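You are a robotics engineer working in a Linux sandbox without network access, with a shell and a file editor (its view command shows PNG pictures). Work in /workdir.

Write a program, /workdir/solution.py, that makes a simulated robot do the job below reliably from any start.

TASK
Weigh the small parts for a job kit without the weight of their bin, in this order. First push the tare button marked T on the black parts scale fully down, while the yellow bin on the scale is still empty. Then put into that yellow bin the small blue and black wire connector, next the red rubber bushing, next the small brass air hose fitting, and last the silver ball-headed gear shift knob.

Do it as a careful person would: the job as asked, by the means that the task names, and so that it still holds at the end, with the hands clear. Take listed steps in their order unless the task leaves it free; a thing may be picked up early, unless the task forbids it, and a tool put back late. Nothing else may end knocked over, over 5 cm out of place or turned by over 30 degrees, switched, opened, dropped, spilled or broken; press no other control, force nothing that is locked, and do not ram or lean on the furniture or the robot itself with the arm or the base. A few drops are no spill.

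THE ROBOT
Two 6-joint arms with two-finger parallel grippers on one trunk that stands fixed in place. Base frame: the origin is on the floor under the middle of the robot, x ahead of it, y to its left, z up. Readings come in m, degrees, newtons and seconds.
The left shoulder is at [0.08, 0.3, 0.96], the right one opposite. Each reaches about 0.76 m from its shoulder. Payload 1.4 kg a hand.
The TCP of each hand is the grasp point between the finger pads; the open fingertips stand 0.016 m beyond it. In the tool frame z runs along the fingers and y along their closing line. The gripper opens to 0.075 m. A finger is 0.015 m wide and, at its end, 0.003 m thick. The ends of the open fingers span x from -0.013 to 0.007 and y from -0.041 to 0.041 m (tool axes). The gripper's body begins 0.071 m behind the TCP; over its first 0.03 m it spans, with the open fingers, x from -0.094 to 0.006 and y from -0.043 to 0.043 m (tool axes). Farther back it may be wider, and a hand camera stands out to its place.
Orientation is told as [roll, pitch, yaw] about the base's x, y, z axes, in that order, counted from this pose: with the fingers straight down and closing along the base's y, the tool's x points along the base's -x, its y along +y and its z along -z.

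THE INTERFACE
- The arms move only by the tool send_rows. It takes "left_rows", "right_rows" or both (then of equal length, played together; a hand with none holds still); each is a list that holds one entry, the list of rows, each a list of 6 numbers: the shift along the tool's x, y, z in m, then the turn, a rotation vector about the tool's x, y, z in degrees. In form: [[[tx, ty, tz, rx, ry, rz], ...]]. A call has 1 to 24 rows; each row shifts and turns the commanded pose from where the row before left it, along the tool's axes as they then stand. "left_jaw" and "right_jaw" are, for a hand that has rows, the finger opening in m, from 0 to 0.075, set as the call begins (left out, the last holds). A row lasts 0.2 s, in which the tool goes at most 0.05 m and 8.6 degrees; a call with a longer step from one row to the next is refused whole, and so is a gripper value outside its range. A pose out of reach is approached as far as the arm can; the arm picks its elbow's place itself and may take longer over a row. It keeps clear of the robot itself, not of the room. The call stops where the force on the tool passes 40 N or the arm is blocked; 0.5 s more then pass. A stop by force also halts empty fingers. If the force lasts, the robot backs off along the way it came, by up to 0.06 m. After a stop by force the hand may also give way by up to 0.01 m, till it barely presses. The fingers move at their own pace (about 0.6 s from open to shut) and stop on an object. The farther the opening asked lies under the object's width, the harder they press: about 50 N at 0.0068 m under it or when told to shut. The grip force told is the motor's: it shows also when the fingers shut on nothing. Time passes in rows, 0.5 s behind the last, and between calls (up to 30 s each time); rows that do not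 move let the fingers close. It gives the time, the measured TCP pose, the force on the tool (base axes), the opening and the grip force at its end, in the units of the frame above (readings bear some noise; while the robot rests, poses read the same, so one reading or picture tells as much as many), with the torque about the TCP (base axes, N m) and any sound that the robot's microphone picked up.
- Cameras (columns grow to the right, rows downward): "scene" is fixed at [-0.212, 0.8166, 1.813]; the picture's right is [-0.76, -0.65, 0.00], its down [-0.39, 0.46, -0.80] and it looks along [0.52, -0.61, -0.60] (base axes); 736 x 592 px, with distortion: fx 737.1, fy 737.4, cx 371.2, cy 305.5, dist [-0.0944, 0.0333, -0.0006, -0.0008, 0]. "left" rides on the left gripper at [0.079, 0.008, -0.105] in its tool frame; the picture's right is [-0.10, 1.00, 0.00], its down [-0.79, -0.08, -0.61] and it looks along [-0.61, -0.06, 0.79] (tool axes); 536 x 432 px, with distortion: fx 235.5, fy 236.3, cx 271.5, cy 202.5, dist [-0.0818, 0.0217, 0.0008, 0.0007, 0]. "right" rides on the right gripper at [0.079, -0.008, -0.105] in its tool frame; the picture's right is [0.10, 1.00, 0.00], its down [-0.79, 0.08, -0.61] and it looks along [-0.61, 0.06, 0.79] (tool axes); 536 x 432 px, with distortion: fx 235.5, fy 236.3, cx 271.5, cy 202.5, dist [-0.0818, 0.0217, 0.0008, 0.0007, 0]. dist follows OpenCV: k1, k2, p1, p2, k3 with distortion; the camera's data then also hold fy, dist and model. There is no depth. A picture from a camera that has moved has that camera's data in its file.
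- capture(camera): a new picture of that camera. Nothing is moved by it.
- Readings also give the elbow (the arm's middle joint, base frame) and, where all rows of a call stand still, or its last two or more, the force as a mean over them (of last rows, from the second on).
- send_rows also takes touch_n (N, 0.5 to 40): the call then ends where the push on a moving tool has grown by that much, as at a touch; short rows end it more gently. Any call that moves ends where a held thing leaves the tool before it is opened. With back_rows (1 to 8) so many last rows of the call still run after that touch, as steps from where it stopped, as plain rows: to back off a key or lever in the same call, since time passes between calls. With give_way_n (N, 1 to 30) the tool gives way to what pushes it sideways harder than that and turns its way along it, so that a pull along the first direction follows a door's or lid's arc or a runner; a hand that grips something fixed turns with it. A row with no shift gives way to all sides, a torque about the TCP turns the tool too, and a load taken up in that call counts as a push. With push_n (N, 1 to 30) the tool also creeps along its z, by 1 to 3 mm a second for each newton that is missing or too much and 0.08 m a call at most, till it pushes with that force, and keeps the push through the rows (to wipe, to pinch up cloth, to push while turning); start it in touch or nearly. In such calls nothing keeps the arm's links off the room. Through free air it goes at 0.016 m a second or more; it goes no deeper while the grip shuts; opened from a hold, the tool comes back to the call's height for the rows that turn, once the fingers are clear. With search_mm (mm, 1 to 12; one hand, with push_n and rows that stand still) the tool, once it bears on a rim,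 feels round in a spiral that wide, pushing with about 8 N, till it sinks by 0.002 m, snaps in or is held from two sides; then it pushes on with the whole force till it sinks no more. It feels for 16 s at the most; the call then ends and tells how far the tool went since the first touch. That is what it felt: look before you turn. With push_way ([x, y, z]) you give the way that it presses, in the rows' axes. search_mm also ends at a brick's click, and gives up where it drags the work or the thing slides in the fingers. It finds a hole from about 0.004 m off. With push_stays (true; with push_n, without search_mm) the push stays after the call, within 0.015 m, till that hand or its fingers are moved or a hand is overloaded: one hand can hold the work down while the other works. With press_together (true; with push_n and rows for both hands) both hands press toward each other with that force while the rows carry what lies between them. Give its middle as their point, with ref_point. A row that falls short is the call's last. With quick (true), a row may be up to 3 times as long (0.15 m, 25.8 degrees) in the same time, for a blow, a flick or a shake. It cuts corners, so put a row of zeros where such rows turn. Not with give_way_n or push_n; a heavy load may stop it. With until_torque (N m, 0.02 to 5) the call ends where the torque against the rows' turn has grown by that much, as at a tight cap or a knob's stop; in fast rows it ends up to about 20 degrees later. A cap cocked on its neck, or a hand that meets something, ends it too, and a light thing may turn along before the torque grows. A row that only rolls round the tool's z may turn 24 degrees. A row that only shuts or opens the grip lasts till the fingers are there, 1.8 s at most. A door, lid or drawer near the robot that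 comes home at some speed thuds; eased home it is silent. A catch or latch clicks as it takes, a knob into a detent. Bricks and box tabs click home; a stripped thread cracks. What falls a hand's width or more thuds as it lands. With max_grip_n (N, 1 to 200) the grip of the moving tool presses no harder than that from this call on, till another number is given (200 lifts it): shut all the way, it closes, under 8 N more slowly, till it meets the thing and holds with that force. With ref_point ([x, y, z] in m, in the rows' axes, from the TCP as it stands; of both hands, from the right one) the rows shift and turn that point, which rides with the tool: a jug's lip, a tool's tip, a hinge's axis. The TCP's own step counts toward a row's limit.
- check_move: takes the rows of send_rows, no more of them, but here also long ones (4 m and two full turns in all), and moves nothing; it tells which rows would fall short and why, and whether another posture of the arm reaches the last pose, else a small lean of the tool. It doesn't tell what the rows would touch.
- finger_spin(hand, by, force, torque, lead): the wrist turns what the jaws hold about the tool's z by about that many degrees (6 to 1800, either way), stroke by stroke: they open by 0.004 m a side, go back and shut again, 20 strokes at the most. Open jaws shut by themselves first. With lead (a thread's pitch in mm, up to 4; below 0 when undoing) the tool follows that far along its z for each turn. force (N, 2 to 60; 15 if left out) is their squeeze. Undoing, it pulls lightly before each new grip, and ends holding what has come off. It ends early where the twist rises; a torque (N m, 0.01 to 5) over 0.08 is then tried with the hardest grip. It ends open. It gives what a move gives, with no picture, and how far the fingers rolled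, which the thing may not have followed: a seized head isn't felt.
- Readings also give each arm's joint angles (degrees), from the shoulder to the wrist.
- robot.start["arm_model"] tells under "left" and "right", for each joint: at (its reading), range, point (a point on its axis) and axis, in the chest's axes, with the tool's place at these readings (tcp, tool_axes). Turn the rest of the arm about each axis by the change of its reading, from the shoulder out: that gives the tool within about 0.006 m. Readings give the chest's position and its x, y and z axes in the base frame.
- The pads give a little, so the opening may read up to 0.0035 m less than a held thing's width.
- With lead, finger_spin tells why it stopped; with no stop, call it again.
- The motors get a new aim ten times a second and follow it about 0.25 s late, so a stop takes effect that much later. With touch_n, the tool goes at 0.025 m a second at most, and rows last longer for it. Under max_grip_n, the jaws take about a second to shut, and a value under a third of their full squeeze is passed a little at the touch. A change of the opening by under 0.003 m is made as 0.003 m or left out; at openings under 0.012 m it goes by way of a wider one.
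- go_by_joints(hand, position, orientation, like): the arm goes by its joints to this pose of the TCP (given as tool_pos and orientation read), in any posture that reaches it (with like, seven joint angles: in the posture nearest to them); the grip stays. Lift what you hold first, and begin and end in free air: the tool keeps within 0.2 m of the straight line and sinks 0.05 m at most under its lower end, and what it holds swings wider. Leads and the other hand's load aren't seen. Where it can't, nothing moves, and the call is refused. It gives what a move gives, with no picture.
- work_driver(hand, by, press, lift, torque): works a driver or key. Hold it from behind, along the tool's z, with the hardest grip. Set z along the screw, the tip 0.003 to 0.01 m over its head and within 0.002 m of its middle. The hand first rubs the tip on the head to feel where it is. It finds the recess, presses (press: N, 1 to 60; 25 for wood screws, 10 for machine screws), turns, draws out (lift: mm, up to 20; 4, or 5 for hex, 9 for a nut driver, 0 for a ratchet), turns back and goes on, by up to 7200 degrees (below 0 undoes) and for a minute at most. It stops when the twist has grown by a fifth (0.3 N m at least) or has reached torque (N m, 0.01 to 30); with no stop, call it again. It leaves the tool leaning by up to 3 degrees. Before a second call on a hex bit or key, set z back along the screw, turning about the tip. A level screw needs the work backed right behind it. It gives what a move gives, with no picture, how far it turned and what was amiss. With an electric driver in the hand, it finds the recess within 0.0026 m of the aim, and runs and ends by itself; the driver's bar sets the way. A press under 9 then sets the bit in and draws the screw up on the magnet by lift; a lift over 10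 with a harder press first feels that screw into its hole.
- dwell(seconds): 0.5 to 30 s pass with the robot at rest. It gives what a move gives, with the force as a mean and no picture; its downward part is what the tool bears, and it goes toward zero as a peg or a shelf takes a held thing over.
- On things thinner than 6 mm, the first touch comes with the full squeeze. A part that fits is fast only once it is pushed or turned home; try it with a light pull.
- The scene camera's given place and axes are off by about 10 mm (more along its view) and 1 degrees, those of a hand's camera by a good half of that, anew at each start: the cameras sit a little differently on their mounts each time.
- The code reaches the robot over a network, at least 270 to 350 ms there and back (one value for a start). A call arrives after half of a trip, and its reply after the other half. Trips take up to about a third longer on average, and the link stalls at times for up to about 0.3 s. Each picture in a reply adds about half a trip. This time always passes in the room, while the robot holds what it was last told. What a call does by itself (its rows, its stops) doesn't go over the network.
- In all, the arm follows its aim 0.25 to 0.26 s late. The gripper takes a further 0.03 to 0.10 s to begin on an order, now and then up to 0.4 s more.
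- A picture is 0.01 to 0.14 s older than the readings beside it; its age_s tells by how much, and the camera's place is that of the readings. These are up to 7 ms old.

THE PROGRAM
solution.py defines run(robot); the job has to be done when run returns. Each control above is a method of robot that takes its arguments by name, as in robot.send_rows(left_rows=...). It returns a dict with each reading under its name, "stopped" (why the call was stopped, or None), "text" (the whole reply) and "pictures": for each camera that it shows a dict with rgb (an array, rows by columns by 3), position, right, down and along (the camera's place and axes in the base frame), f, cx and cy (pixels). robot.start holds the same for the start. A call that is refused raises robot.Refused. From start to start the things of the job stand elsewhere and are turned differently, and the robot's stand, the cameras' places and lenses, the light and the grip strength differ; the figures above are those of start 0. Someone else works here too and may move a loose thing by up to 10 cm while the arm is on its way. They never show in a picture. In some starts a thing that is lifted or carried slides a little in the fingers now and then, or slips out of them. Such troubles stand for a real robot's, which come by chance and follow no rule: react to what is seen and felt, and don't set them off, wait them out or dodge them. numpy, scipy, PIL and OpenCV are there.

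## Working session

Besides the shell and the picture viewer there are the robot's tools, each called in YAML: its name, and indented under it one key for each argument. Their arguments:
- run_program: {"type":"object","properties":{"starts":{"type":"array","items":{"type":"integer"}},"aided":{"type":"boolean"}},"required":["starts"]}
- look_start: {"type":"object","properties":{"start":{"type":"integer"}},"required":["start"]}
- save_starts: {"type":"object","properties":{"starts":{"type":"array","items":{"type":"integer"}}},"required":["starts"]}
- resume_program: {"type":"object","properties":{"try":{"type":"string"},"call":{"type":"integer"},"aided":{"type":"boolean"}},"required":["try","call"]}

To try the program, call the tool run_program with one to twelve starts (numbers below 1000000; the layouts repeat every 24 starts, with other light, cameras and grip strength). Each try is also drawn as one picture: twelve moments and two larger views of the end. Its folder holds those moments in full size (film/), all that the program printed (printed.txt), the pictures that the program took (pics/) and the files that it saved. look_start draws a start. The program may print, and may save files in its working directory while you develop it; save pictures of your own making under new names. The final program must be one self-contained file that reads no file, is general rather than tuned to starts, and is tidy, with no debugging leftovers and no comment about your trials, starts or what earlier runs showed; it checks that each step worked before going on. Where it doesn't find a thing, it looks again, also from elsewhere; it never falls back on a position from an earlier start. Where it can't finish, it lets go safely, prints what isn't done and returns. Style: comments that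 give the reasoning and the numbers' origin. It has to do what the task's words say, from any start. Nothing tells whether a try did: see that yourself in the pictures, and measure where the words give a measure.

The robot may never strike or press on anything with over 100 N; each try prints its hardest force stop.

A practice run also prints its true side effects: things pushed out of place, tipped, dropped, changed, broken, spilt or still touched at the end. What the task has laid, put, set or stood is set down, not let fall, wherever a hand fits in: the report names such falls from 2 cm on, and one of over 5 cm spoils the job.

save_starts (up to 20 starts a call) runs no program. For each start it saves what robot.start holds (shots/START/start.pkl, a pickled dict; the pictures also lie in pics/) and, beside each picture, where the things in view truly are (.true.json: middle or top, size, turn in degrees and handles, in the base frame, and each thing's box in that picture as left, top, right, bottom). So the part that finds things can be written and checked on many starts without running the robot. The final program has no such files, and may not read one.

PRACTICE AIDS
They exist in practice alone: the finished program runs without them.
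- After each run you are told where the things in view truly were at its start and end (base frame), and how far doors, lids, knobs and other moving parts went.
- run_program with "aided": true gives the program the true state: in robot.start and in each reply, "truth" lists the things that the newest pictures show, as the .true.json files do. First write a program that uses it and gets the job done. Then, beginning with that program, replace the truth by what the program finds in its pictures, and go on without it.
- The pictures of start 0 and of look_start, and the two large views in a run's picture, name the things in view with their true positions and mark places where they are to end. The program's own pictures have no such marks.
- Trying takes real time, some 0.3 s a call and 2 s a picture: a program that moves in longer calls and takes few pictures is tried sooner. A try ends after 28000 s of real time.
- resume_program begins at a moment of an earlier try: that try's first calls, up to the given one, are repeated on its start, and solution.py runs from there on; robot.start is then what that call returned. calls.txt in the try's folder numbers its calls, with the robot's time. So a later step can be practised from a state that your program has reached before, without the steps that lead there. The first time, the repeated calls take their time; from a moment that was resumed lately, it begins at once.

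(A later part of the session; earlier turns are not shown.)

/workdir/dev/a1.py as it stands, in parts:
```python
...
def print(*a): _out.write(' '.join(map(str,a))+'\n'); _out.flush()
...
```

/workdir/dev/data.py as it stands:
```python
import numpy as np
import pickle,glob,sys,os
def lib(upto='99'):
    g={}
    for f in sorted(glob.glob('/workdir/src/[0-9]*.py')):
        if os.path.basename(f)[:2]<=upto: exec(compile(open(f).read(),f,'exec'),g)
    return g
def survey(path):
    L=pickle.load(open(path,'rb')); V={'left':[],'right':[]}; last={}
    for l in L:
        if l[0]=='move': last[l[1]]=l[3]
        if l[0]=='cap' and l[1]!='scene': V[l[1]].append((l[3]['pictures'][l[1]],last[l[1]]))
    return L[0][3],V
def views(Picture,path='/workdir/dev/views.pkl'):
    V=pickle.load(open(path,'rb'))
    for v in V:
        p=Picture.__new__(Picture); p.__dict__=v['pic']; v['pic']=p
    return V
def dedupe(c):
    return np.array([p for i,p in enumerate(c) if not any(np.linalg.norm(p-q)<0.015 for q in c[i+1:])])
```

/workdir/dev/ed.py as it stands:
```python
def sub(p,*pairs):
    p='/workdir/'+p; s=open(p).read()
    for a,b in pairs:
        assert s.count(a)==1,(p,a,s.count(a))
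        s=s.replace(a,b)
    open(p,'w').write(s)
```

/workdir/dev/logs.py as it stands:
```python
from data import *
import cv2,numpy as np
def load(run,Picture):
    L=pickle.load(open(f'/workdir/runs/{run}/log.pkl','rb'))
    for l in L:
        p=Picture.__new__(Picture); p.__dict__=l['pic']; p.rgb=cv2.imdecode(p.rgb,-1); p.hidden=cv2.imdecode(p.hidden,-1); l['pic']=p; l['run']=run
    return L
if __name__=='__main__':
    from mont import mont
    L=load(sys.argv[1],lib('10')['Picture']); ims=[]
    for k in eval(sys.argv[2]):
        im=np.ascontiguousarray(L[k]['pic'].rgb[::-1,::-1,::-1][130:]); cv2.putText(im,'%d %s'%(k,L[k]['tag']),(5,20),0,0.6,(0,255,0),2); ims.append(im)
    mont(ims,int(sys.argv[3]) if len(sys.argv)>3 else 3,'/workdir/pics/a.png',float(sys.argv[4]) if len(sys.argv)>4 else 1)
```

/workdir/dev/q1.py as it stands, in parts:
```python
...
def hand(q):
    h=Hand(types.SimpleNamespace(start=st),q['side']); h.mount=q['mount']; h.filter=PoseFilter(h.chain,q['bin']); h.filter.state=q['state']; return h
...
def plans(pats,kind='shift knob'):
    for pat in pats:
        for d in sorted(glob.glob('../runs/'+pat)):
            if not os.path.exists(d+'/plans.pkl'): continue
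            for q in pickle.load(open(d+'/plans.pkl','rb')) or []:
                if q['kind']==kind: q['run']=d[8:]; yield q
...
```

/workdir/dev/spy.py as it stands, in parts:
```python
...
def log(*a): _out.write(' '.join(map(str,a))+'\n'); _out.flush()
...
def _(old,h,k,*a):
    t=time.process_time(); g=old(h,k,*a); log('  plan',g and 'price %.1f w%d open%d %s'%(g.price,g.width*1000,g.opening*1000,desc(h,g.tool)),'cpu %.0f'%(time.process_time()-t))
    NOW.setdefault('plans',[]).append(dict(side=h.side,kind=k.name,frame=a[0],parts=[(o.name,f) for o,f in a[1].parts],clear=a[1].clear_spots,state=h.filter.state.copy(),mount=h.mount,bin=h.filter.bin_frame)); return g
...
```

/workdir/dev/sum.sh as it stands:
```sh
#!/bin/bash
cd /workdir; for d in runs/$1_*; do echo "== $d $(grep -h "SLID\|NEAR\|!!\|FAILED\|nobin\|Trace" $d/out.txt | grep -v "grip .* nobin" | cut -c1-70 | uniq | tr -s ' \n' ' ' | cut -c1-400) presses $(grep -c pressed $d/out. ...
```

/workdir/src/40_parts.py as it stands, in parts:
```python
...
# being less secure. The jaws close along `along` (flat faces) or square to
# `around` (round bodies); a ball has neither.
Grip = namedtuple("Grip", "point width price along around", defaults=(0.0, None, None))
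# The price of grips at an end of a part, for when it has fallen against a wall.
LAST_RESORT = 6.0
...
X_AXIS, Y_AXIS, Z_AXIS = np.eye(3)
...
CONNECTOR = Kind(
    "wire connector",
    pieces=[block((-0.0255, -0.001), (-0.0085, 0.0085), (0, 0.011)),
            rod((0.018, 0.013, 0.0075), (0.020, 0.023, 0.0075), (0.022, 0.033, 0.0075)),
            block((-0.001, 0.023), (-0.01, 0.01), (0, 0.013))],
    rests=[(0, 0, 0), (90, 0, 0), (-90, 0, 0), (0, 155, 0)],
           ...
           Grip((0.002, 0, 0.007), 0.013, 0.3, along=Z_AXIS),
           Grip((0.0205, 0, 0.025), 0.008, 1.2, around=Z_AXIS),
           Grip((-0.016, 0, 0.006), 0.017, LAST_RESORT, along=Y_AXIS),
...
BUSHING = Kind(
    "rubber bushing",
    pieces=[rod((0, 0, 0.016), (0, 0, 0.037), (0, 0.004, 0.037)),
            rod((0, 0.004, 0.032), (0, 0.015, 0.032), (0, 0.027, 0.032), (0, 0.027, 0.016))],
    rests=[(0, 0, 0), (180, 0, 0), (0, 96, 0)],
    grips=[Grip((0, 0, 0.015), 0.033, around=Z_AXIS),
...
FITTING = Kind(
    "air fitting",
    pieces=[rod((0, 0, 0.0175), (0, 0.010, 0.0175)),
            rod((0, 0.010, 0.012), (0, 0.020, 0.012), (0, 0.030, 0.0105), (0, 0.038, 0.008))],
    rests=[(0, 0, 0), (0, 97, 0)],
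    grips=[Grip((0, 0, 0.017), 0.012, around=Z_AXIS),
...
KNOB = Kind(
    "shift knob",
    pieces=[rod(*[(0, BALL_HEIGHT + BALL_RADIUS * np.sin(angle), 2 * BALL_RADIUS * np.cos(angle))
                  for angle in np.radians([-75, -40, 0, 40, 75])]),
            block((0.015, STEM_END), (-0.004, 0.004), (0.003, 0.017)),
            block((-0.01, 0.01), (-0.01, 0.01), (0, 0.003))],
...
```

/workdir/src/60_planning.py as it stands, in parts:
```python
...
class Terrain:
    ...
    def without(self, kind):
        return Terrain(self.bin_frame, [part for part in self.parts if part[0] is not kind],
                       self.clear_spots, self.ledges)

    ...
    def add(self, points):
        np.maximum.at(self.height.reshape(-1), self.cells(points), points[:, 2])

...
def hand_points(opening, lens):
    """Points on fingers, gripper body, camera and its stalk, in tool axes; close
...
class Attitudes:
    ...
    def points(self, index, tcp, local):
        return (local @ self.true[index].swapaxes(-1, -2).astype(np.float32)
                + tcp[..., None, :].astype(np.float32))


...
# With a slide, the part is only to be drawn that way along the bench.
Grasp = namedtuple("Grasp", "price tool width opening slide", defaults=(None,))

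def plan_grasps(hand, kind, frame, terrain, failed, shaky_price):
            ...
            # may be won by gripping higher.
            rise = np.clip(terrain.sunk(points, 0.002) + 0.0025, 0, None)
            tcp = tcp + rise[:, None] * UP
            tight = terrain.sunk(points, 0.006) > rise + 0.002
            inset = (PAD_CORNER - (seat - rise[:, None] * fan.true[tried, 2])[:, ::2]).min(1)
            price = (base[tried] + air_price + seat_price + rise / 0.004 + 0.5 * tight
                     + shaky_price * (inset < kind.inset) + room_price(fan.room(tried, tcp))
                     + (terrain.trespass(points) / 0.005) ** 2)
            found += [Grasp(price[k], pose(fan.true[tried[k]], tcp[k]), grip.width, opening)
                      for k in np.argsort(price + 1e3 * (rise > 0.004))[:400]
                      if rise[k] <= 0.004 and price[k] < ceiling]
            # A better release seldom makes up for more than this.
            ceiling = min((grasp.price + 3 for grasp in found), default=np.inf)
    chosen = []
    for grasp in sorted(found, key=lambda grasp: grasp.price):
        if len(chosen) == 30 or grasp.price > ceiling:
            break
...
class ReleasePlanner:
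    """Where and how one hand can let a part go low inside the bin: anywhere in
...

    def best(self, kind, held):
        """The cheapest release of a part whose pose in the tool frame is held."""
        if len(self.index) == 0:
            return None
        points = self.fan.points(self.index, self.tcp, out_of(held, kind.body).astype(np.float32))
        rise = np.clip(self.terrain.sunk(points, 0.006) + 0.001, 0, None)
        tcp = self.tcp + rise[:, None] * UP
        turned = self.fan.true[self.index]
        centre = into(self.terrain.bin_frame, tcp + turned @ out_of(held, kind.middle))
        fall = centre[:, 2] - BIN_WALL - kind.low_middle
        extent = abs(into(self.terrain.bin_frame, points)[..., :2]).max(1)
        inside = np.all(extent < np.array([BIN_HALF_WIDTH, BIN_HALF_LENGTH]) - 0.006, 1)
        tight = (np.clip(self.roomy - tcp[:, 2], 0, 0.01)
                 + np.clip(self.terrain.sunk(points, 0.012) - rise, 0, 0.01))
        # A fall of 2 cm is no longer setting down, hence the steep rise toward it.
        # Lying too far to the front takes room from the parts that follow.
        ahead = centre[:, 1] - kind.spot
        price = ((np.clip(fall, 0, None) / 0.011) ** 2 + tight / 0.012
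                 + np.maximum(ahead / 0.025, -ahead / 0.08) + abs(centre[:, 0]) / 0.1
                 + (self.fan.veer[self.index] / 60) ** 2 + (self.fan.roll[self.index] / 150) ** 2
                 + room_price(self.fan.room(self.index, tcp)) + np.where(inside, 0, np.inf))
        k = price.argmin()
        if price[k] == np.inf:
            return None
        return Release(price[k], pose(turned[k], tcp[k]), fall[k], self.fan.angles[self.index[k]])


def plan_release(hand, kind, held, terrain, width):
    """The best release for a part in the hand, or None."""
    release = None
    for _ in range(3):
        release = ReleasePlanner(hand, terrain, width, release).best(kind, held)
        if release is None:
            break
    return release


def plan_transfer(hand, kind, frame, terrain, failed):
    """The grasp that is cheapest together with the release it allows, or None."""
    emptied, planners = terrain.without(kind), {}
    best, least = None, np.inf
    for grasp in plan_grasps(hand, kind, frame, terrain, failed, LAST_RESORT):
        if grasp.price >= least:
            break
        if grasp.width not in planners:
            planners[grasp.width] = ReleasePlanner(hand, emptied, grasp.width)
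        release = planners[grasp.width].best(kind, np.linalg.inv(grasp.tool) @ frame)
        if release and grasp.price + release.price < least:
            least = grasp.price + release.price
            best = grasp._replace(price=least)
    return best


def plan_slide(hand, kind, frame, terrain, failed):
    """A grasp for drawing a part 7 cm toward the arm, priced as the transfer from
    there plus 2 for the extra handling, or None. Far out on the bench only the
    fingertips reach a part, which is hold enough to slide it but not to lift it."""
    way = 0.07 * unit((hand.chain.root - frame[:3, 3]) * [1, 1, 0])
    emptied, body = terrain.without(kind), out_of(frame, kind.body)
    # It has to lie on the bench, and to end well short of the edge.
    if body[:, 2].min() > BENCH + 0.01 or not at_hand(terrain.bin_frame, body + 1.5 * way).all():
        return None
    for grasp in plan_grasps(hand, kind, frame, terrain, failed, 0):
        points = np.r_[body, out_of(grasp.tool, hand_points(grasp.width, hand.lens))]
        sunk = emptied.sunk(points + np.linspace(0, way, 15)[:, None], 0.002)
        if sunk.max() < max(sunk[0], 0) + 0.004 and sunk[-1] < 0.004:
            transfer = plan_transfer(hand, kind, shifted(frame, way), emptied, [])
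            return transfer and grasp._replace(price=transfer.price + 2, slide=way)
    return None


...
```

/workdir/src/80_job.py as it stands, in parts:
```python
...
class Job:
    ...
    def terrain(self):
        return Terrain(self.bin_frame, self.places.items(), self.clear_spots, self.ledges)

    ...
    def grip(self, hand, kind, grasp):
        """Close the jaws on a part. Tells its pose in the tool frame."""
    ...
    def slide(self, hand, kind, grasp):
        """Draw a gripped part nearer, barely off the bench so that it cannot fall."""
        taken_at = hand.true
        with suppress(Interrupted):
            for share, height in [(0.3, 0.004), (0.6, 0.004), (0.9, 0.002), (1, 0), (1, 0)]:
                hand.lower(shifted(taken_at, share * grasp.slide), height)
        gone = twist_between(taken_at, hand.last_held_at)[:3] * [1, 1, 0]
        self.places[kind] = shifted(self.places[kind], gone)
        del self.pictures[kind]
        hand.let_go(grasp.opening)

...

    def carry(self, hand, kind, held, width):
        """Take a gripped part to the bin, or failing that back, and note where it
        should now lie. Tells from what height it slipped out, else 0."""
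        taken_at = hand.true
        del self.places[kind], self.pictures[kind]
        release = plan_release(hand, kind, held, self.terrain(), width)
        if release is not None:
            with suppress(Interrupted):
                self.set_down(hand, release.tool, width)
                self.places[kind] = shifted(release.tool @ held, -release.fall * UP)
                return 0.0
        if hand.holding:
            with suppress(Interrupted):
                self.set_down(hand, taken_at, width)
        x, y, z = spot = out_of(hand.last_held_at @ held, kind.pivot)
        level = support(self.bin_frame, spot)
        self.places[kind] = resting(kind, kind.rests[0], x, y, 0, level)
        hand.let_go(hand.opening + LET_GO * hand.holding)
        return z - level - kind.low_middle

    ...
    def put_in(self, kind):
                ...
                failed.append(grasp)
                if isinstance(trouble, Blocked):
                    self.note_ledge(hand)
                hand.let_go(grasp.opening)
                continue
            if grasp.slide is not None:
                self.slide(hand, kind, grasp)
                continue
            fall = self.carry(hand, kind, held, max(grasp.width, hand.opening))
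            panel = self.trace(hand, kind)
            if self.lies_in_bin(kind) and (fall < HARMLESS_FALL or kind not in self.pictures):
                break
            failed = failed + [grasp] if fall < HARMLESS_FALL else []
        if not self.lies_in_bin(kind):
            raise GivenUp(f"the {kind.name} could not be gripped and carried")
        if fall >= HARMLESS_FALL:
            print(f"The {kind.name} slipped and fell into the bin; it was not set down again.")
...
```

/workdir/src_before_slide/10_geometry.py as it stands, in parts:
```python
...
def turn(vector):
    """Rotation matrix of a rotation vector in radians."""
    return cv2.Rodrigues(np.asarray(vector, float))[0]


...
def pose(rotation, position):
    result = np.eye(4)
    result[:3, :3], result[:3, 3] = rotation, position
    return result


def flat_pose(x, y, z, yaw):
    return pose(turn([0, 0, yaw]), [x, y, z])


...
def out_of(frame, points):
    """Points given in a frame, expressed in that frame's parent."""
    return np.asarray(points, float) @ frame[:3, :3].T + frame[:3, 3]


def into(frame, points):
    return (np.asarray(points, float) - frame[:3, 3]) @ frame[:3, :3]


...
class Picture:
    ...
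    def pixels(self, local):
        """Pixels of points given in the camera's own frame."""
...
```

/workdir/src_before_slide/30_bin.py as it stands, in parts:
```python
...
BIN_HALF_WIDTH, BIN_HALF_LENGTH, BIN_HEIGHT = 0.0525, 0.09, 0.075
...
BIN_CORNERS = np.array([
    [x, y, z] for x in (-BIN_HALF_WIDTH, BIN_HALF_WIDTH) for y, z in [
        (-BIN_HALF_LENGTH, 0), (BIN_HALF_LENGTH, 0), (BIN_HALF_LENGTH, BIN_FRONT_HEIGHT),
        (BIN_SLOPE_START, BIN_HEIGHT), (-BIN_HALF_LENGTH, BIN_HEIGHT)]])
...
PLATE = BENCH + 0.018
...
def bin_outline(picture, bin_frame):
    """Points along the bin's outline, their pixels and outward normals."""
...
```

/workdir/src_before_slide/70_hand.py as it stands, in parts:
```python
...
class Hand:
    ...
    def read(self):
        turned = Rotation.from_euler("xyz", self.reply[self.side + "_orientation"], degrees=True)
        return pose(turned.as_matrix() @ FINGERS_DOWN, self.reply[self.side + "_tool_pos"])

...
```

```bash
cd /workdir; dev/sum.sh 027; cat runs/027_start360651/out.txt | grep -v "match\|panel\|look\|seek\|aim" | cut -c1-130 | sed -n '5,$p'; cat > dev/binmove.py <<'E'
from data import *
for r in sys.argv[1:]:
    L=pickle.load(open(f'/workdir/runs/{r}/log.pkl','rb')); last=None
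    for k,l in enumerate(L):
        b=l['truth']['parts bin']; c=np.array(b['centre'][:2])
        if last is not None and np.abs(c-last).max()>.0015: print(r,k,l['side'],l['tag'],c-last,b['yaw'])
        last=c
E
cd dev; python binmove.py 027_start360651 025_start360651 025_start426153 024_start62
```

```text
== runs/027_start360651  CARRY FAILED the part has not arrived at [26, -50, 59] yaw 99 tilt 2 look 12 right set_down connector nobin look 13 right look_from connector nobin SLID to [8, 191, -1] yaw 9 tilt 0  presses 1 falls 10 -16 24 13 16 25  END 430.4 bin [0.66, -0.113, 0.985] -174.0
== runs/027_start394116  presses 1 falls 15 14 9 19  END 271.2 bin [0.598, -0.06, 0.985] -180.0
== runs/027_start503333  SLID to [-12, 165, -1] yaw 45 tilt 0  presses 1 falls 12 7 10 19  END 295.5 bin [0.649, -0.06, 0.985] 180.0
== runs/027_start740178  presses 1 falls 6 7 9 19  END 289.4 bin [0.548, -0.01, 0.985] -180.0
== runs/027_start89  NEAR rest 7 NEAR rest 13 NEAR rest 15 NEAR rest 13 NEAR rest 11 SLID to [-5, 157, -1] yaw 111 tilt 0  presses 1 falls 18 7 10 11  END 340.6 bin [0.598, 0.04, 0.985] 180.0
== runs/027_start912256  SLID to [-18, 175, -1] yaw -77 tilt 0  presses 1 falls 9 9 16 26  END 306.1 bin [0.648, -0.06, 0.985] -180.0
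LOCATE wire connector clock 47.4
  located [-63, -195, -2] yaw 123 tilt 0 truth [-62, -195, -1] yaw 121 tilt 0
  plan price 5.1 w8 open32 right h15 t24 r-12 room22 cpu 12
   lower 0 err [0, 0, -2] [0, 0, 0] lag [-1, -1, -7]
  gripped 0.0067 33.6 seat [0, -18, 17]
  set down right h2 t47 r2 room10 [19, -50, 25] yaw 99 tilt 24 fall 10
   lower 0.018 err [-7, 0, -15] [0, 3, 0] lag [-8, 0, -28]
  CARRY FAILED the part has not arrived at [26, -50, 59] yaw 99 tilt 28
  set down right h14 t24 r-12 room22 [-63, -195, -1] yaw 123 tilt 0 fall -16
   lower 0.0 err [-1, 1, -1] [0, 0, 0] lag [0, 0, -4]
bin ([661, -118], np.float64(5.4)) [0.66, -0.113, 0.986]
   change 0.41
LOCATE wire connector clock 147.3
  located [-85, -176, -2] yaw 148 tilt 0 truth [-83, -176, -1] yaw 145 tilt 0
  plan price 8.4 w8 open32 right h0 t44 r2 room60 cpu 10
   lower 0 err [-1, 1, 0] [0, 0, 0] lag [-1, 3, -3]
  gripped 0.0065 39.9 seat [-7, -11, 27]
  set down right h3 t47 r0 room5 [13, -59, 39] yaw 155 tilt 4 fall 24
   lower 0.0 err [0, -1, 0] [0, 0, 0] lag [0, -1, -6]
   change 1.67
LOCATE rubber bushing clock 206.5
  located [0, -217, -5] yaw -77 tilt 0 truth [3, -214, -5] yaw 128 tilt 0
  plan price 4.9 w33 open57 right h-11 t48 r2 room22 cpu 4
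   lower 0 err [0, 1, 2] [0, 0, 0] lag [0, 1, -4]
  gripped 0.0267 27.2 seat [5, 0, 13]
  set down right h7 t52 r0 room10 [18, -24, 30] yaw -56 tilt 4 fall 13
   lower 0.0 err [0, -1, 1] [0, 0, 0] lag [0, 0, -8]
   change 1.49
LOCATE air fitting clock 258.5
  located [-10, 317, 1] yaw -62 tilt 0 truth [-11, 317, 1] yaw 133 tilt 0
  plan price 7.2 w11 open35 left h-7 t54 r0 room57 cpu 4
   lower 0 err [-1, -1, -1] [0, 0, 0] lag [1, 0, -3]
  gripped 0.0113 25.6 seat [7, 0, 13]
  set down left h-53 t72 r11 room4 [22, 49, 31] yaw -114 tilt 21 fall 16
   lower 0.0 err [0, 0, -2] [0, 0, 0] lag [1, 1, 1]
   change 0.68
LOCATE shift knob clock 322.3
  located [69, 159, -1] yaw 9 tilt 0 truth [67, 160, -1] yaw 7 tilt 0
  plan price 17.7 w32 open44 left h-39 t59 r23 room13 cpu 1
  plan price 7.4 w32 open56 left h-50 t52 r8 room29 cpu 2
  slideplan price 9.4 left h-8 t58 r-17 room8
  plan None cpu 0
  slideplan None
   lower 0 err [-1, 0, -4] [0, 1, 0] lag [0, 0, -8]
  gripped 0.0327 27.1 seat [3, 1, 12]
   lower 0 err [-1, -1, -1] [0, 0, 0] lag [-4, -1, 1]
   lower 0 err [-1, 0, -1] [0, 0, 0] lag [-5, -1, 0]
  SLID to [8, 191, -1] yaw 9 tilt 0
LOCATE shift knob clock 362.7
  located [7, 194, -1] yaw 10 tilt 0 truth [6, 193, -1] yaw 8 tilt 0
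  plan price 8.7 w32 open56 left h-30 t45 r8 room22 cpu 2
   lower 0 err [0, 0, -1] [0, 0, 0] lag [2, 1, -6]
  gripped 0.0327 27.6 seat [-3, 0, 5]
  set down left h-41 t60 r-81 room6 [1, 62, 43] yaw 32 tilt 69 fall 25
   lower 0.0 err [0, 0, 0] [0, 0, 0] lag [2, -1, 0]
   change 2.36
END 430.4 bin [0.66, -0.113, 0.985] -174.0
027_start360651 12 right set_down connector [ 0.012 -0.003] -174.0
025_start360651 12 right look_from connector [0.002 0.   ] -179.0
025_start426153 12 right look_from connector [-0.002 -0.001] 179.0
024_start62 11 right set_down connector [0.003 0.003] -179.0
```

```bash
cd /workdir/dev; python - <<'E'
from data import *; globals().update(lib('50'))
from logs import load
L=load('027_start360651',Picture); ims=[]
for k in (10,11,12):
    l=L[k]; p=l['pic']; im=cv2.resize(p.rgb,None,fx=2,fy=2,interpolation=cv2.INTER_CUBIC)
    for u in bin_outline(p,l['bin'])[1]: cv2.circle(im,((u+.5)*2-.5).astype(int).tolist(),1,(0,255,255),-1)
    if len(l['cargo']):
        for u in p.pixels(into(l['mount'],l['cargo'])): cv2.circle(im,((u+.5)*2-.5).astype(int).tolist(),1,(255,0,0),-1)
    ims.append(np.ascontiguousarray(im[::-1,::-1,::-1][250:,230:870])); print(k,l['tag'],l['truth']['wire connector']['centre'],l['truth']['wire connector']['yaw'],l['truth']['wire connector']['tilt'],len(l['cargo']) and out_of(p.frame@np.linalg.inv(l['mount']),l['cargo']).mean(0))
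cv2.imwrite('../pics/a.png',np.hstack(ims))
E
sed -n '/LOCATE wire/,/nobin/p' ../runs/027_start360651/out.txt | head -24 | cut -c1-120
```

```text
10 grip connector [0.586, -0.305, 0.947] 121.0 0 0
11 set_down connector [0.663, -0.164, 1.072] 117.0 33 [ 0.65412391 -0.16184034  1.06322849]
12 set_down connector [0.594, -0.296, 0.996] 145.0 11 [ 0.57732056 -0.30010074  0.98821424]
LOCATE wire connector clock 47.4
   look 8 right look_from connector 
     nnector match 0.86 credit 0.45 [-63, -195, -2] yaw 122 tilt 0
     nnector match 0.85 credit 0.44 [-63, -195, -2] yaw 122 tilt 0
  seek wire connector [-63, -195, -2] yaw 122 tilt 0 pic 8 truth [-62, -195, -1] yaw 121 tilt 0
  located [-63, -195, -2] yaw 123 tilt 0 truth [-62, -195, -1] yaw 121 tilt 0
  plan price 5.1 w8 open32 right h15 t24 r-12 room22 cpu 12
   look 9 right grip connector 
   aim 0.82 [0, 1, 0]
   look 10 right grip connector 
   aim 0.82 [0, -1, 0]
   lower 0 err [0, 0, -2] [0, 0, 0] lag [-1, -1, -7]
  gripped 0.0067 33.6 seat [0, -18, 17]
  set down right h2 t47 r2 room10 [19, -50, 25] yaw 99 tilt 24 fall 10
   look 11 right set_down connector 
   lower 0.018 err [-7, 0, -15] [0, 3, 0] lag [-8, 0, -28]
  CARRY FAILED the part has not arrived at [26, -50, 59] yaw 99 tilt 28
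  set down right h14 t24 r-12 room22 [-63, -195, -1] yaw 123 tilt 0 fall -16
   look 12 right set_down connector nobin
LOCATE wire connector clock 147.3
   look 20 right look_from connector 
     nnector match 0.82 credit 0.41 [-85, -176, -2] yaw 146 tilt 0
     nnector match 0.81 credit 0.40 [-85, -176, -2] yaw 148 tilt 0
  seek wire connector [-85, -176, -2] yaw 146 tilt 0 pic 20 truth [-83, -176, -1] yaw 145 tilt 0
```

View /workdir/pics/a.png

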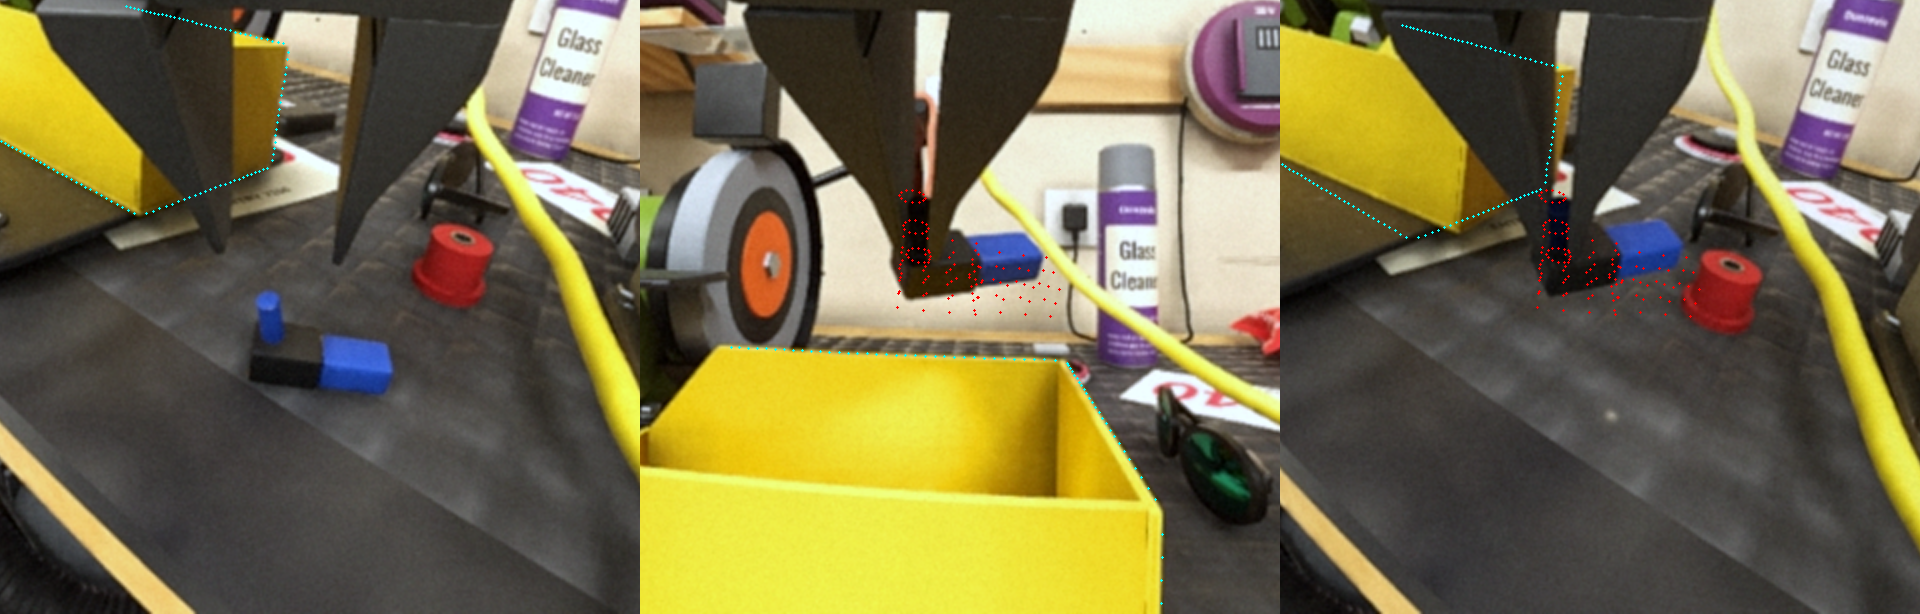

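```bash
cd /workdir/dev; cat > q4.py <<'E'
from data import *; globals().update(lib('50'))
import re
N=dict(connector=('wire connector',CONNECTOR),bushing=('sway bar bushing',BUSHING),fitting=('air fitting',FITTING),knob=('shift knob',KNOB))
R={}
for pat in sys.argv[1:]:
  for d in sorted(glob.glob('../runs/'+pat)):
    if not os.path.exists(d+'/log.pkl'): continue
    L=pickle.load(open(d+'/log.pkl','rb')); txt=open(d+'/out.txt').read()
    for k,l in enumerate(L):
        if not l['tag'].startswith('set_down') or not len(l['cargo']): continue
        n,K=N[l['tag'].split()[1]]; t=l['truth'][n]; b=l['truth']['parts bin']
        if t['centre'][2]<.975 or len(l['cargo'])!=len(K.body): continue
        TB=flat_pose(*b['centre'][:2],PLATE,np.radians(b['yaw']-180)); c=out_of(l['bin'],into(TB,t['centre']))
        P=out_of(l['pic']['frame']@np.linalg.inv(l['mount']),l['cargo']); A=np.linalg.lstsq(np.c_[K.body,np.ones(len(P))],P,rcond=None)[0]
        F=pose(A[:3].T,A[3]); m=out_of(F,K.middle); yaw=np.degrees(np.arctan2(F[1,0],F[0,0])); tilt=np.degrees(np.arccos(min(1,F[2,2])))
        R.setdefault((n,round(l['opening']*1000/4)*4),[]).append([*(1000*(c-m)),(t['yaw']-yaw+180)%360-180,t['tilt']-tilt])
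np.set_printoptions(precision=0,suppress=True,linewidth=200)
for k,v in sorted(R.items()):
    v=np.array(v); print(k,len(v),'mean',v.mean(0),'sd',v.std(0),'max',abs(v).max(0))
    if k[0]=='wire connector' and k[1]<10: print('   yaw',np.sort(v[:,3]))
E
python q4.py '01[456]_*' '02[2-7]_*'
```

```text
('air fitting', 12) 59 mean [ -1.   1.   0. -18.   0.] sd [ 2.  2.  1. 95.  2.] max [  6.   7.   4. 178.  10.]
('air fitting', 16) 8 mean [ -3.   2.   1. -22.   1.] sd [ 1.  1.  1. 58.  1.] max [  4.   4.   3. 152.   2.]
('shift knob', 32) 62 mean [-0. -1.  0.  3.  0.] sd [ 4.  2.  2. 20.  1.] max [ 32.  10.  16. 154.   2.]
('sway bar bushing', 28) 71 mean [  1.   0.   1. -44.  -0.] sd [ 1.  1.  1. 95.  1.] max [  6.   3.   5. 177.   5.]
('sway bar bushing', 32) 5 mean [   1.    0.    1. -128.   -1.] sd [ 1.  1.  1. 49.  2.] max [  3.   1.   3. 171.   3.]
('wire connector', 4) 1 mean [ 1. -6.  2. 30. 10.] sd [0. 0. 0. 0. 0.] max [ 1.  6.  2. 30. 10.]
   yaw [30.]
('wire connector', 8) 65 mean [0. 0. 2. 3. 4.] sd [ 5.  4.  2. 12.  8.] max [22. 19.  6. 32. 34.]
   yaw [-32. -30. -17. -15. -14. -13. -12. -10. -10.  -9.  -8.  -6.  -6.  -5.  -4.  -4.  -3.  -3.  -3.  -3.  -3.  -3.  -3.  -2.  -2.  -1.  -1.  -0.   0.   1.   2.   3.   3.   3.   4.   4.   4.   6.   6.
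   6.   8.   8.   9.   9.   9.   9.  10.  12.  13.  13.  14.  15.  17.  17.  17.  17.  18.  19.  20.  21.  22.  22.  23.  23.  24.]
('wire connector', 20) 4 mean [-0. -1. -0.  4. -0.] sd [2. 2. 1. 5. 1.] max [3. 3. 1. 8. 1.]
```

```bash
cd /workdir/dev; cat > q5.py <<'E'
from data import *; globals().update(lib('50'))
import matplotlib
E
cat > q5.py <<'E'
from data import *; globals().update(lib('50'))
K=CONNECTOR; rows=[]
for pat in sys.argv[1:]:
  for d in sorted(glob.glob('../runs/'+pat)):
    if not os.path.exists(d+'/log.pkl'): continue
    L=pickle.load(open(d+'/log.pkl','rb'))
    for k,l in enumerate(L):
        if l['tag']!='set_down connector' or not len(l['cargo']) or l['opening']>.011: continue
        t=l['truth']['wire connector']; b=l['truth']['parts bin']
        TB=flat_pose(*b['centre'][:2],PLATE,np.radians(b['yaw']-180)); c=out_of(l['bin'],into(TB,t['centre']))
        A=np.linalg.lstsq(np.c_[K.body,np.ones(len(K.body))],l['cargo'],rcond=None)[0]; H=pose(A[:3].T,A[3]); T=l['pic']['frame']@np.linalg.inv(l['mount']); F=T@H
        y=H[1,:3]; z=H[2,:3]; e=T[:3,:3].T@(c-out_of(F,K.middle))
        rows.append([np.degrees(np.arctan2(y[1],y[0]))%180,np.degrees(np.arcsin(y[2])),np.degrees(np.arccos(-z[2])),*(1000*out_of(H,[.0205,0,.025]))[::2],l['opening']*1e4,(t['yaw']-np.degrees(np.arctan2(F[1,0],F[0,0]))+180)%360-180,t['tilt']-np.degrees(np.arccos(F[2,2])),*(1000*e)]); break
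rows=np.array(rows); np.set_printoptions(precision=0,suppress=True,linewidth=200); print('closing slant tilt seatx seatz open dyaw dtilt err(tool)'); print(rows[np.argsort(rows[:,0])].round().astype(int))
E
python q5.py '01[456]_*' '02[2-7]_*'
```

```text
closing slant tilt seatx seatz open dyaw dtilt err(tool)
[[  0   5  20   0   6  94  -2   0   1   2   0]
 [  1  -5  15  -2   7  66  21   0  -8   0   2]
 [  1   5  21   0   7  94  -3   1   2   1  -2]
 [  4  -5  20   3  14  65  -4   3   1  -1  -3]
 [  5  -6  20   3  12  65   4   3  -2  -2  -4]
 [  6  -2  13   2  15  69  10   3   0  -2  -4]
 [ 24  -5  51   5   5  62   9  12  -1  -3  -2]
 [ 29   2  21   5  15  64   6  21   0   3  -4]
 [ 32   1  23   4  13  64   9  24   0   3  -6]
 [ 32  -4  27   0   8  99   8  -2  -2  -4   0]
 [ 33  -3  35   6  11  70   0   1  -5  -4  -1]
 [ 36   1  40   4  10  68   9   0  -4  -2   0]
 [ 36  -3  36   5  11  69  20  -8  -6  -3   5]
 [ 36   1  43   6   9  68  17   5  -7  -4   2]
 [ 37  12  57  -2   7  98  24  -1   4   2  -5]
 [ 37   1  42   5  10  66  17   7  -4  -2   0]
 [ 37   0  41   3   8  69  12   7  -3  -1   0]
 [ 38   1  42   7  11  65  18   8  -2  -2  -2]
 [ 38   2  39   3  12  65  15  34   0   2  -5]
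 [ 40   1  33   4  10  64  19  23  -2   2  -4]
 [ 40  -5   5  -2  10  65  22  -8  -7  -2   3]
 [ 43   3  43   8   9  69  23  18   0   5  -4]
 [ 44  -3  35   4  10  69   6  -4  -6  -3   0]
 [ 45   2  21   1  10  66   3  19   1   4  -3]
 [ 45  -4  37   3   6  68   8   4  -1  -4   0]
 [ 46  -4  38   2   6  59  30  10   0  -6  -3]
 [ 49   2  41   2  10  69  23  16  -1   3  -5]
 [ 49  -4  38   3   7  70   9   2  -1  -4   0]
 [ 50  -4  34   4   7  68  -3   1  -3  -5   0]
 [ 50   0  60   2   8  70  14  22  -2   1  -1]
 [ 50  -4  37   3   5  67  13   2  -2  -4   1]
 [ 52  -5  41   1   5  67   2  -1   0  -2  -1]
 [ 82   0  46   4  10  66  -8   6  -3   4  -2]
 [ 84   0  46   2   9  66  -6   5  -1   1   1]
 [ 85   0  48   1   9  68 -10   7  -1   2   1]
 [ 87   5  56   4  10  67  -4  -5  -4   2  -1]
 [ 95   0  34   2   8  70 -17   3  -3   5   0]
 [100   3  40   1   7  65 -12   6  -1   3   1]
 [105   3  40   1   5  68 -32   0   0   9   0]
 [105   3  40   0   6  68 -30   0   2   9  -2]
 [119   1  45  -1  10  67  -3  -4   0   1  -1]
 [125   2  29   0   5  68 -15  -5   4   3  -4]
 [127   5  34   3   8  67   1  -1  -1   0  -5]
 [128  -5  52   0  10  68  -1  -5  -1   1  -1]
 [128   1  23   1   8  68 -10  -1  -2  -1  -2]
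 [131   0  33   0   7  66  -5   0   1  -1  -2]
 [136   1  20   0   7  70  -9   1  -1   0  -1]
 [136   1  41  -1   4  67 -14  -4   4   2  -4]
 [151   6  27   1   7  68  -3  -2   1   3  -1]
 [155  -4  39   2   8  67   0   2  -3   1   1]
 [157  -1  32   2  12  67  -1   5  -2   1  -1]
 [157  -2  47   5   9  67  -3   6  -6   3   1]
 [165   8  21  -2   6  95 -13  -2  -3   3  -1]
 [165  -4  43   4   7  67   4   3  -5   1   3]
 [165  -4  43   0   6  67  17   0  -8   5  10]
 [165   8  21   0   6  65   4   0   7   3  -2]
 [168  -2  53   6   9  70  -3   7  -5  -1   2]
 [173  -5  25  -2   7  67  17   0  -8   1   4]
 [175  -6  25  -1  11  69   3   2   0  -1  -1]
 [178   1  30   1  10  70   6   5   2   2   3]
 [180   5  20  -1   6  93  -6   0   0   2  -1]
 [180   0  30   6  15  67   3   5  -3  -2  -2]]
```

```bash
cd /workdir/dev; cat > q6.py <<'E'
from q1 import *
seen=set(); k=CONNECTOR
for q in plans(['02[2-5]_*','01[456]_*'],k.name):
    key=int(q['run'].split('start')[1])%24
    if key in seen or key%2!=int(sys.argv[1]): continue
    seen.add(key); h=hand(q); T=terrain(q); F=q['frame']; g=plan_transfer(h,k,F,T,[]); H=np.linalg.inv(g.tool)@F
    r=plan_release(h,k,H,T.without(k),g.grip if hasattr(g,'grip') else g.width); w=g.grip.width if hasattr(g,'grip') else g.width
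    print('%2d x%.2f p%4.1f w%2d fall %2d'%(key,q['bin'][0,3],g.price,w*1000,r.fall*1000),(into(q['bin'],out_of(r.tool@H,k.middle))*1000).round().astype(int)[:2],flush=True)
E
python q6.py 0 > /tmp/o0 & python q6.py 1 > /tmp/o1; wait
python - <<'E'
from ed import sub
sub('src/40_parts.py',
('''# `around` (round bodies); a ball has neither.
Grip = namedtuple("Grip", "point width price along around", defaults=(0.0, None, None))
''','''# `around` (round bodies); a ball has neither. As they shut on a round post, the
# part may turn about it by up to `twist` degrees.
Grip = namedtuple("Grip", "point width price along around twist", defaults=(0.0, None, None, 0))
'''),
('''0.008, 1.2, around=Z_AXIS),''','''0.008, 1.2, around=Z_AXIS, twist=25),'''))
sub('src/60_planning.py',
('"price tool width opening slide"','"price tool grip opening slide"'),
('tcp[k]), grip.width, opening)','tcp[k]), grip, opening)'),
('''    def best(self, kind, held):''','''    def best(self, kind, grip, held):'''),
('''        extent = abs(into(self.terrain.bin_frame, points)[..., :2]).max(1)
        inside = np.all(extent < np.array([BIN_HALF_WIDTH, BIN_HALF_LENGTH]) - 0.006, 1)
''','''        inside = True
        for twist in {-grip.twist, 0, grip.twist}:
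            body = (kind.body - grip.point) @ turn(np.radians(twist) * Z_AXIS) + grip.point
            spread = into(self.terrain.bin_frame, self.fan.points(
                self.index, self.tcp, out_of(held, body[ConvexHull(body).vertices])))
            inside &= np.all(abs(spread[..., :2]) + 0.006 < BIN_CORNERS[:, :2].max(0), (1, 2))
'''),
('''def plan_release(hand, kind, held, terrain, width):''','''def plan_release(hand, kind, held, terrain, grip):'''),
('''ReleasePlanner(hand, terrain, width, release).best(kind, held)''','''ReleasePlanner(hand, terrain, grip.width, release).best(kind, grip, held)'''),
('''        if grasp.width not in planners:
            planners[grasp.width] = ReleasePlanner(hand, emptied, grasp.width)
        release = planners[grasp.width].best(kind, np.linalg.inv(grasp.tool) @ frame)
''','''        grip = grasp.grip
        if grip.width not in planners:
            planners[grip.width] = ReleasePlanner(hand, emptied, grip.width)
        release = planners[grip.width].best(kind, grip, np.linalg.inv(grasp.tool) @ frame)
'''),
('hand_points(grasp.width, hand.lens)','hand_points(grasp.grip.width, hand.lens)'))
sub('src/80_job.py',
('''    def carry(self, hand, kind, held, width):''','''    def carry(self, hand, kind, held, grip):'''),
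('''        taken_at = hand.true
        del self.places[kind], self.pictures[kind]
        release = plan_release(hand, kind, held, self.terrain(), width)
''','''        taken_at, width = hand.true, max(grip.width, hand.opening)
        del self.places[kind], self.pictures[kind]
        release = plan_release(hand, kind, held, self.terrain(), grip._replace(width=width))
'''),
('''self.carry(hand, kind, held, max(grasp.width, hand.opening))''','''self.carry(hand, kind, held, grasp.grip)'''))
sub('dev/spy.py',('g.width*1000','g.grip.width*1000'))
E
python q6.py 0 > /tmp/n0 & python q6.py 1 > /tmp/n1; wait; paste <(cat /tmp/o0 /tmp/o1) <(cat /tmp/n0 /tmp/n1 | cut -c9-)
```

```text
10 x0.65 p 5.8 w 8 fall 11 [ 20 -48]	 p 6.2 w 8 fall 12 [ 15 -48]
16 x0.65 p 4.5 w 8 fall  9 [ 14 -49]	 p 4.5 w 8 fall  9 [ 14 -49]
14 x0.60 p 3.8 w 8 fall  7 [ 20 -47]	 p 4.0 w 8 fall  8 [ 10 -48]
12 x0.60 p 6.1 w 8 fall 17 [  6 -49]	 p 6.1 w 8 fall 17 [  6 -49]
 0 x0.60 p 5.0 w 8 fall 14 [  7 -35]	 p 5.0 w 8 fall 14 [  7 -35]
 4 x0.60 p 4.3 w 8 fall  9 [ 19 -48]	 p 4.5 w 8 fall 10 [ 13 -48]
18 x0.55 p 3.4 w 8 fall  7 [  0 -48]	 p 3.4 w 8 fall  7 [  0 -48]
 6 x0.60 p 6.1 w 8 fall 17 [  6 -53]	 p 6.1 w 8 fall 17 [  6 -53]
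 8 x0.65 p15.6 w 8 fall 32 [ 12 -34]	 p15.6 w 8 fall 32 [ 12 -34]
 2 x0.65 p13.8 w 8 fall 24 [ 17 -17]	 p13.8 w 8 fall 24 [ 17 -17]
 1 x0.65 p 8.1 w 8 fall 20 [  6 -45]	 p 8.1 w 8 fall 20 [  6 -45]
 3 x0.65 p 4.8 w 8 fall  7 [ 19 -48]	 p 5.0 w 8 fall  9 [ 14 -49]
 5 x0.65 p 4.6 w 8 fall 11 [  5 -41]	 p 4.6 w 8 fall 11 [  5 -41]
 9 x0.65 p11.0 w 8 fall 23 [ 11 -32]	 p11.0 w 8 fall 23 [ 11 -32]
15 x0.60 p 5.0 w 8 fall 13 [  6 -48]	 p 5.0 w 8 fall 13 [  6 -48]
19 x0.60 p 5.0 w 8 fall 11 [ 17 -49]	 p 5.0 w 8 fall 11 [ 17 -49]
 7 x0.60 p 3.4 w 8 fall  7 [  0 -53]	 p 3.4 w 8 fall  7 [  0 -53]
17 x0.60 p 6.6 w 8 fall 16 [  6 -48]	 p 6.6 w 8 fall 16 [  6 -48]
11 x0.60 p 4.8 w 8 fall  9 [ -1 -21]	 p 4.8 w 8 fall  9 [ -1 -21]
13 x0.60 p 5.1 w 8 fall  9 [  4 -39]	 p 5.1 w 8 fall  9 [  4 -39]
```

```bash
cd /workdir; cat src/[0-9]*.py dev/spy.py > solution.py; awk 'length>100' src/*.py; python - <<'E'
import random
random.seed(28)
for lay in (1,3,3,4,5,8,10,12,13,16,17,18): print(random.randrange(1000,41000)*24+lay,end=', ')
E
```

```text
201649, 229803, 882243, 963412, 304037, 380096, 232402, 753972, 680773, 355744, 359537, 250986, 
```

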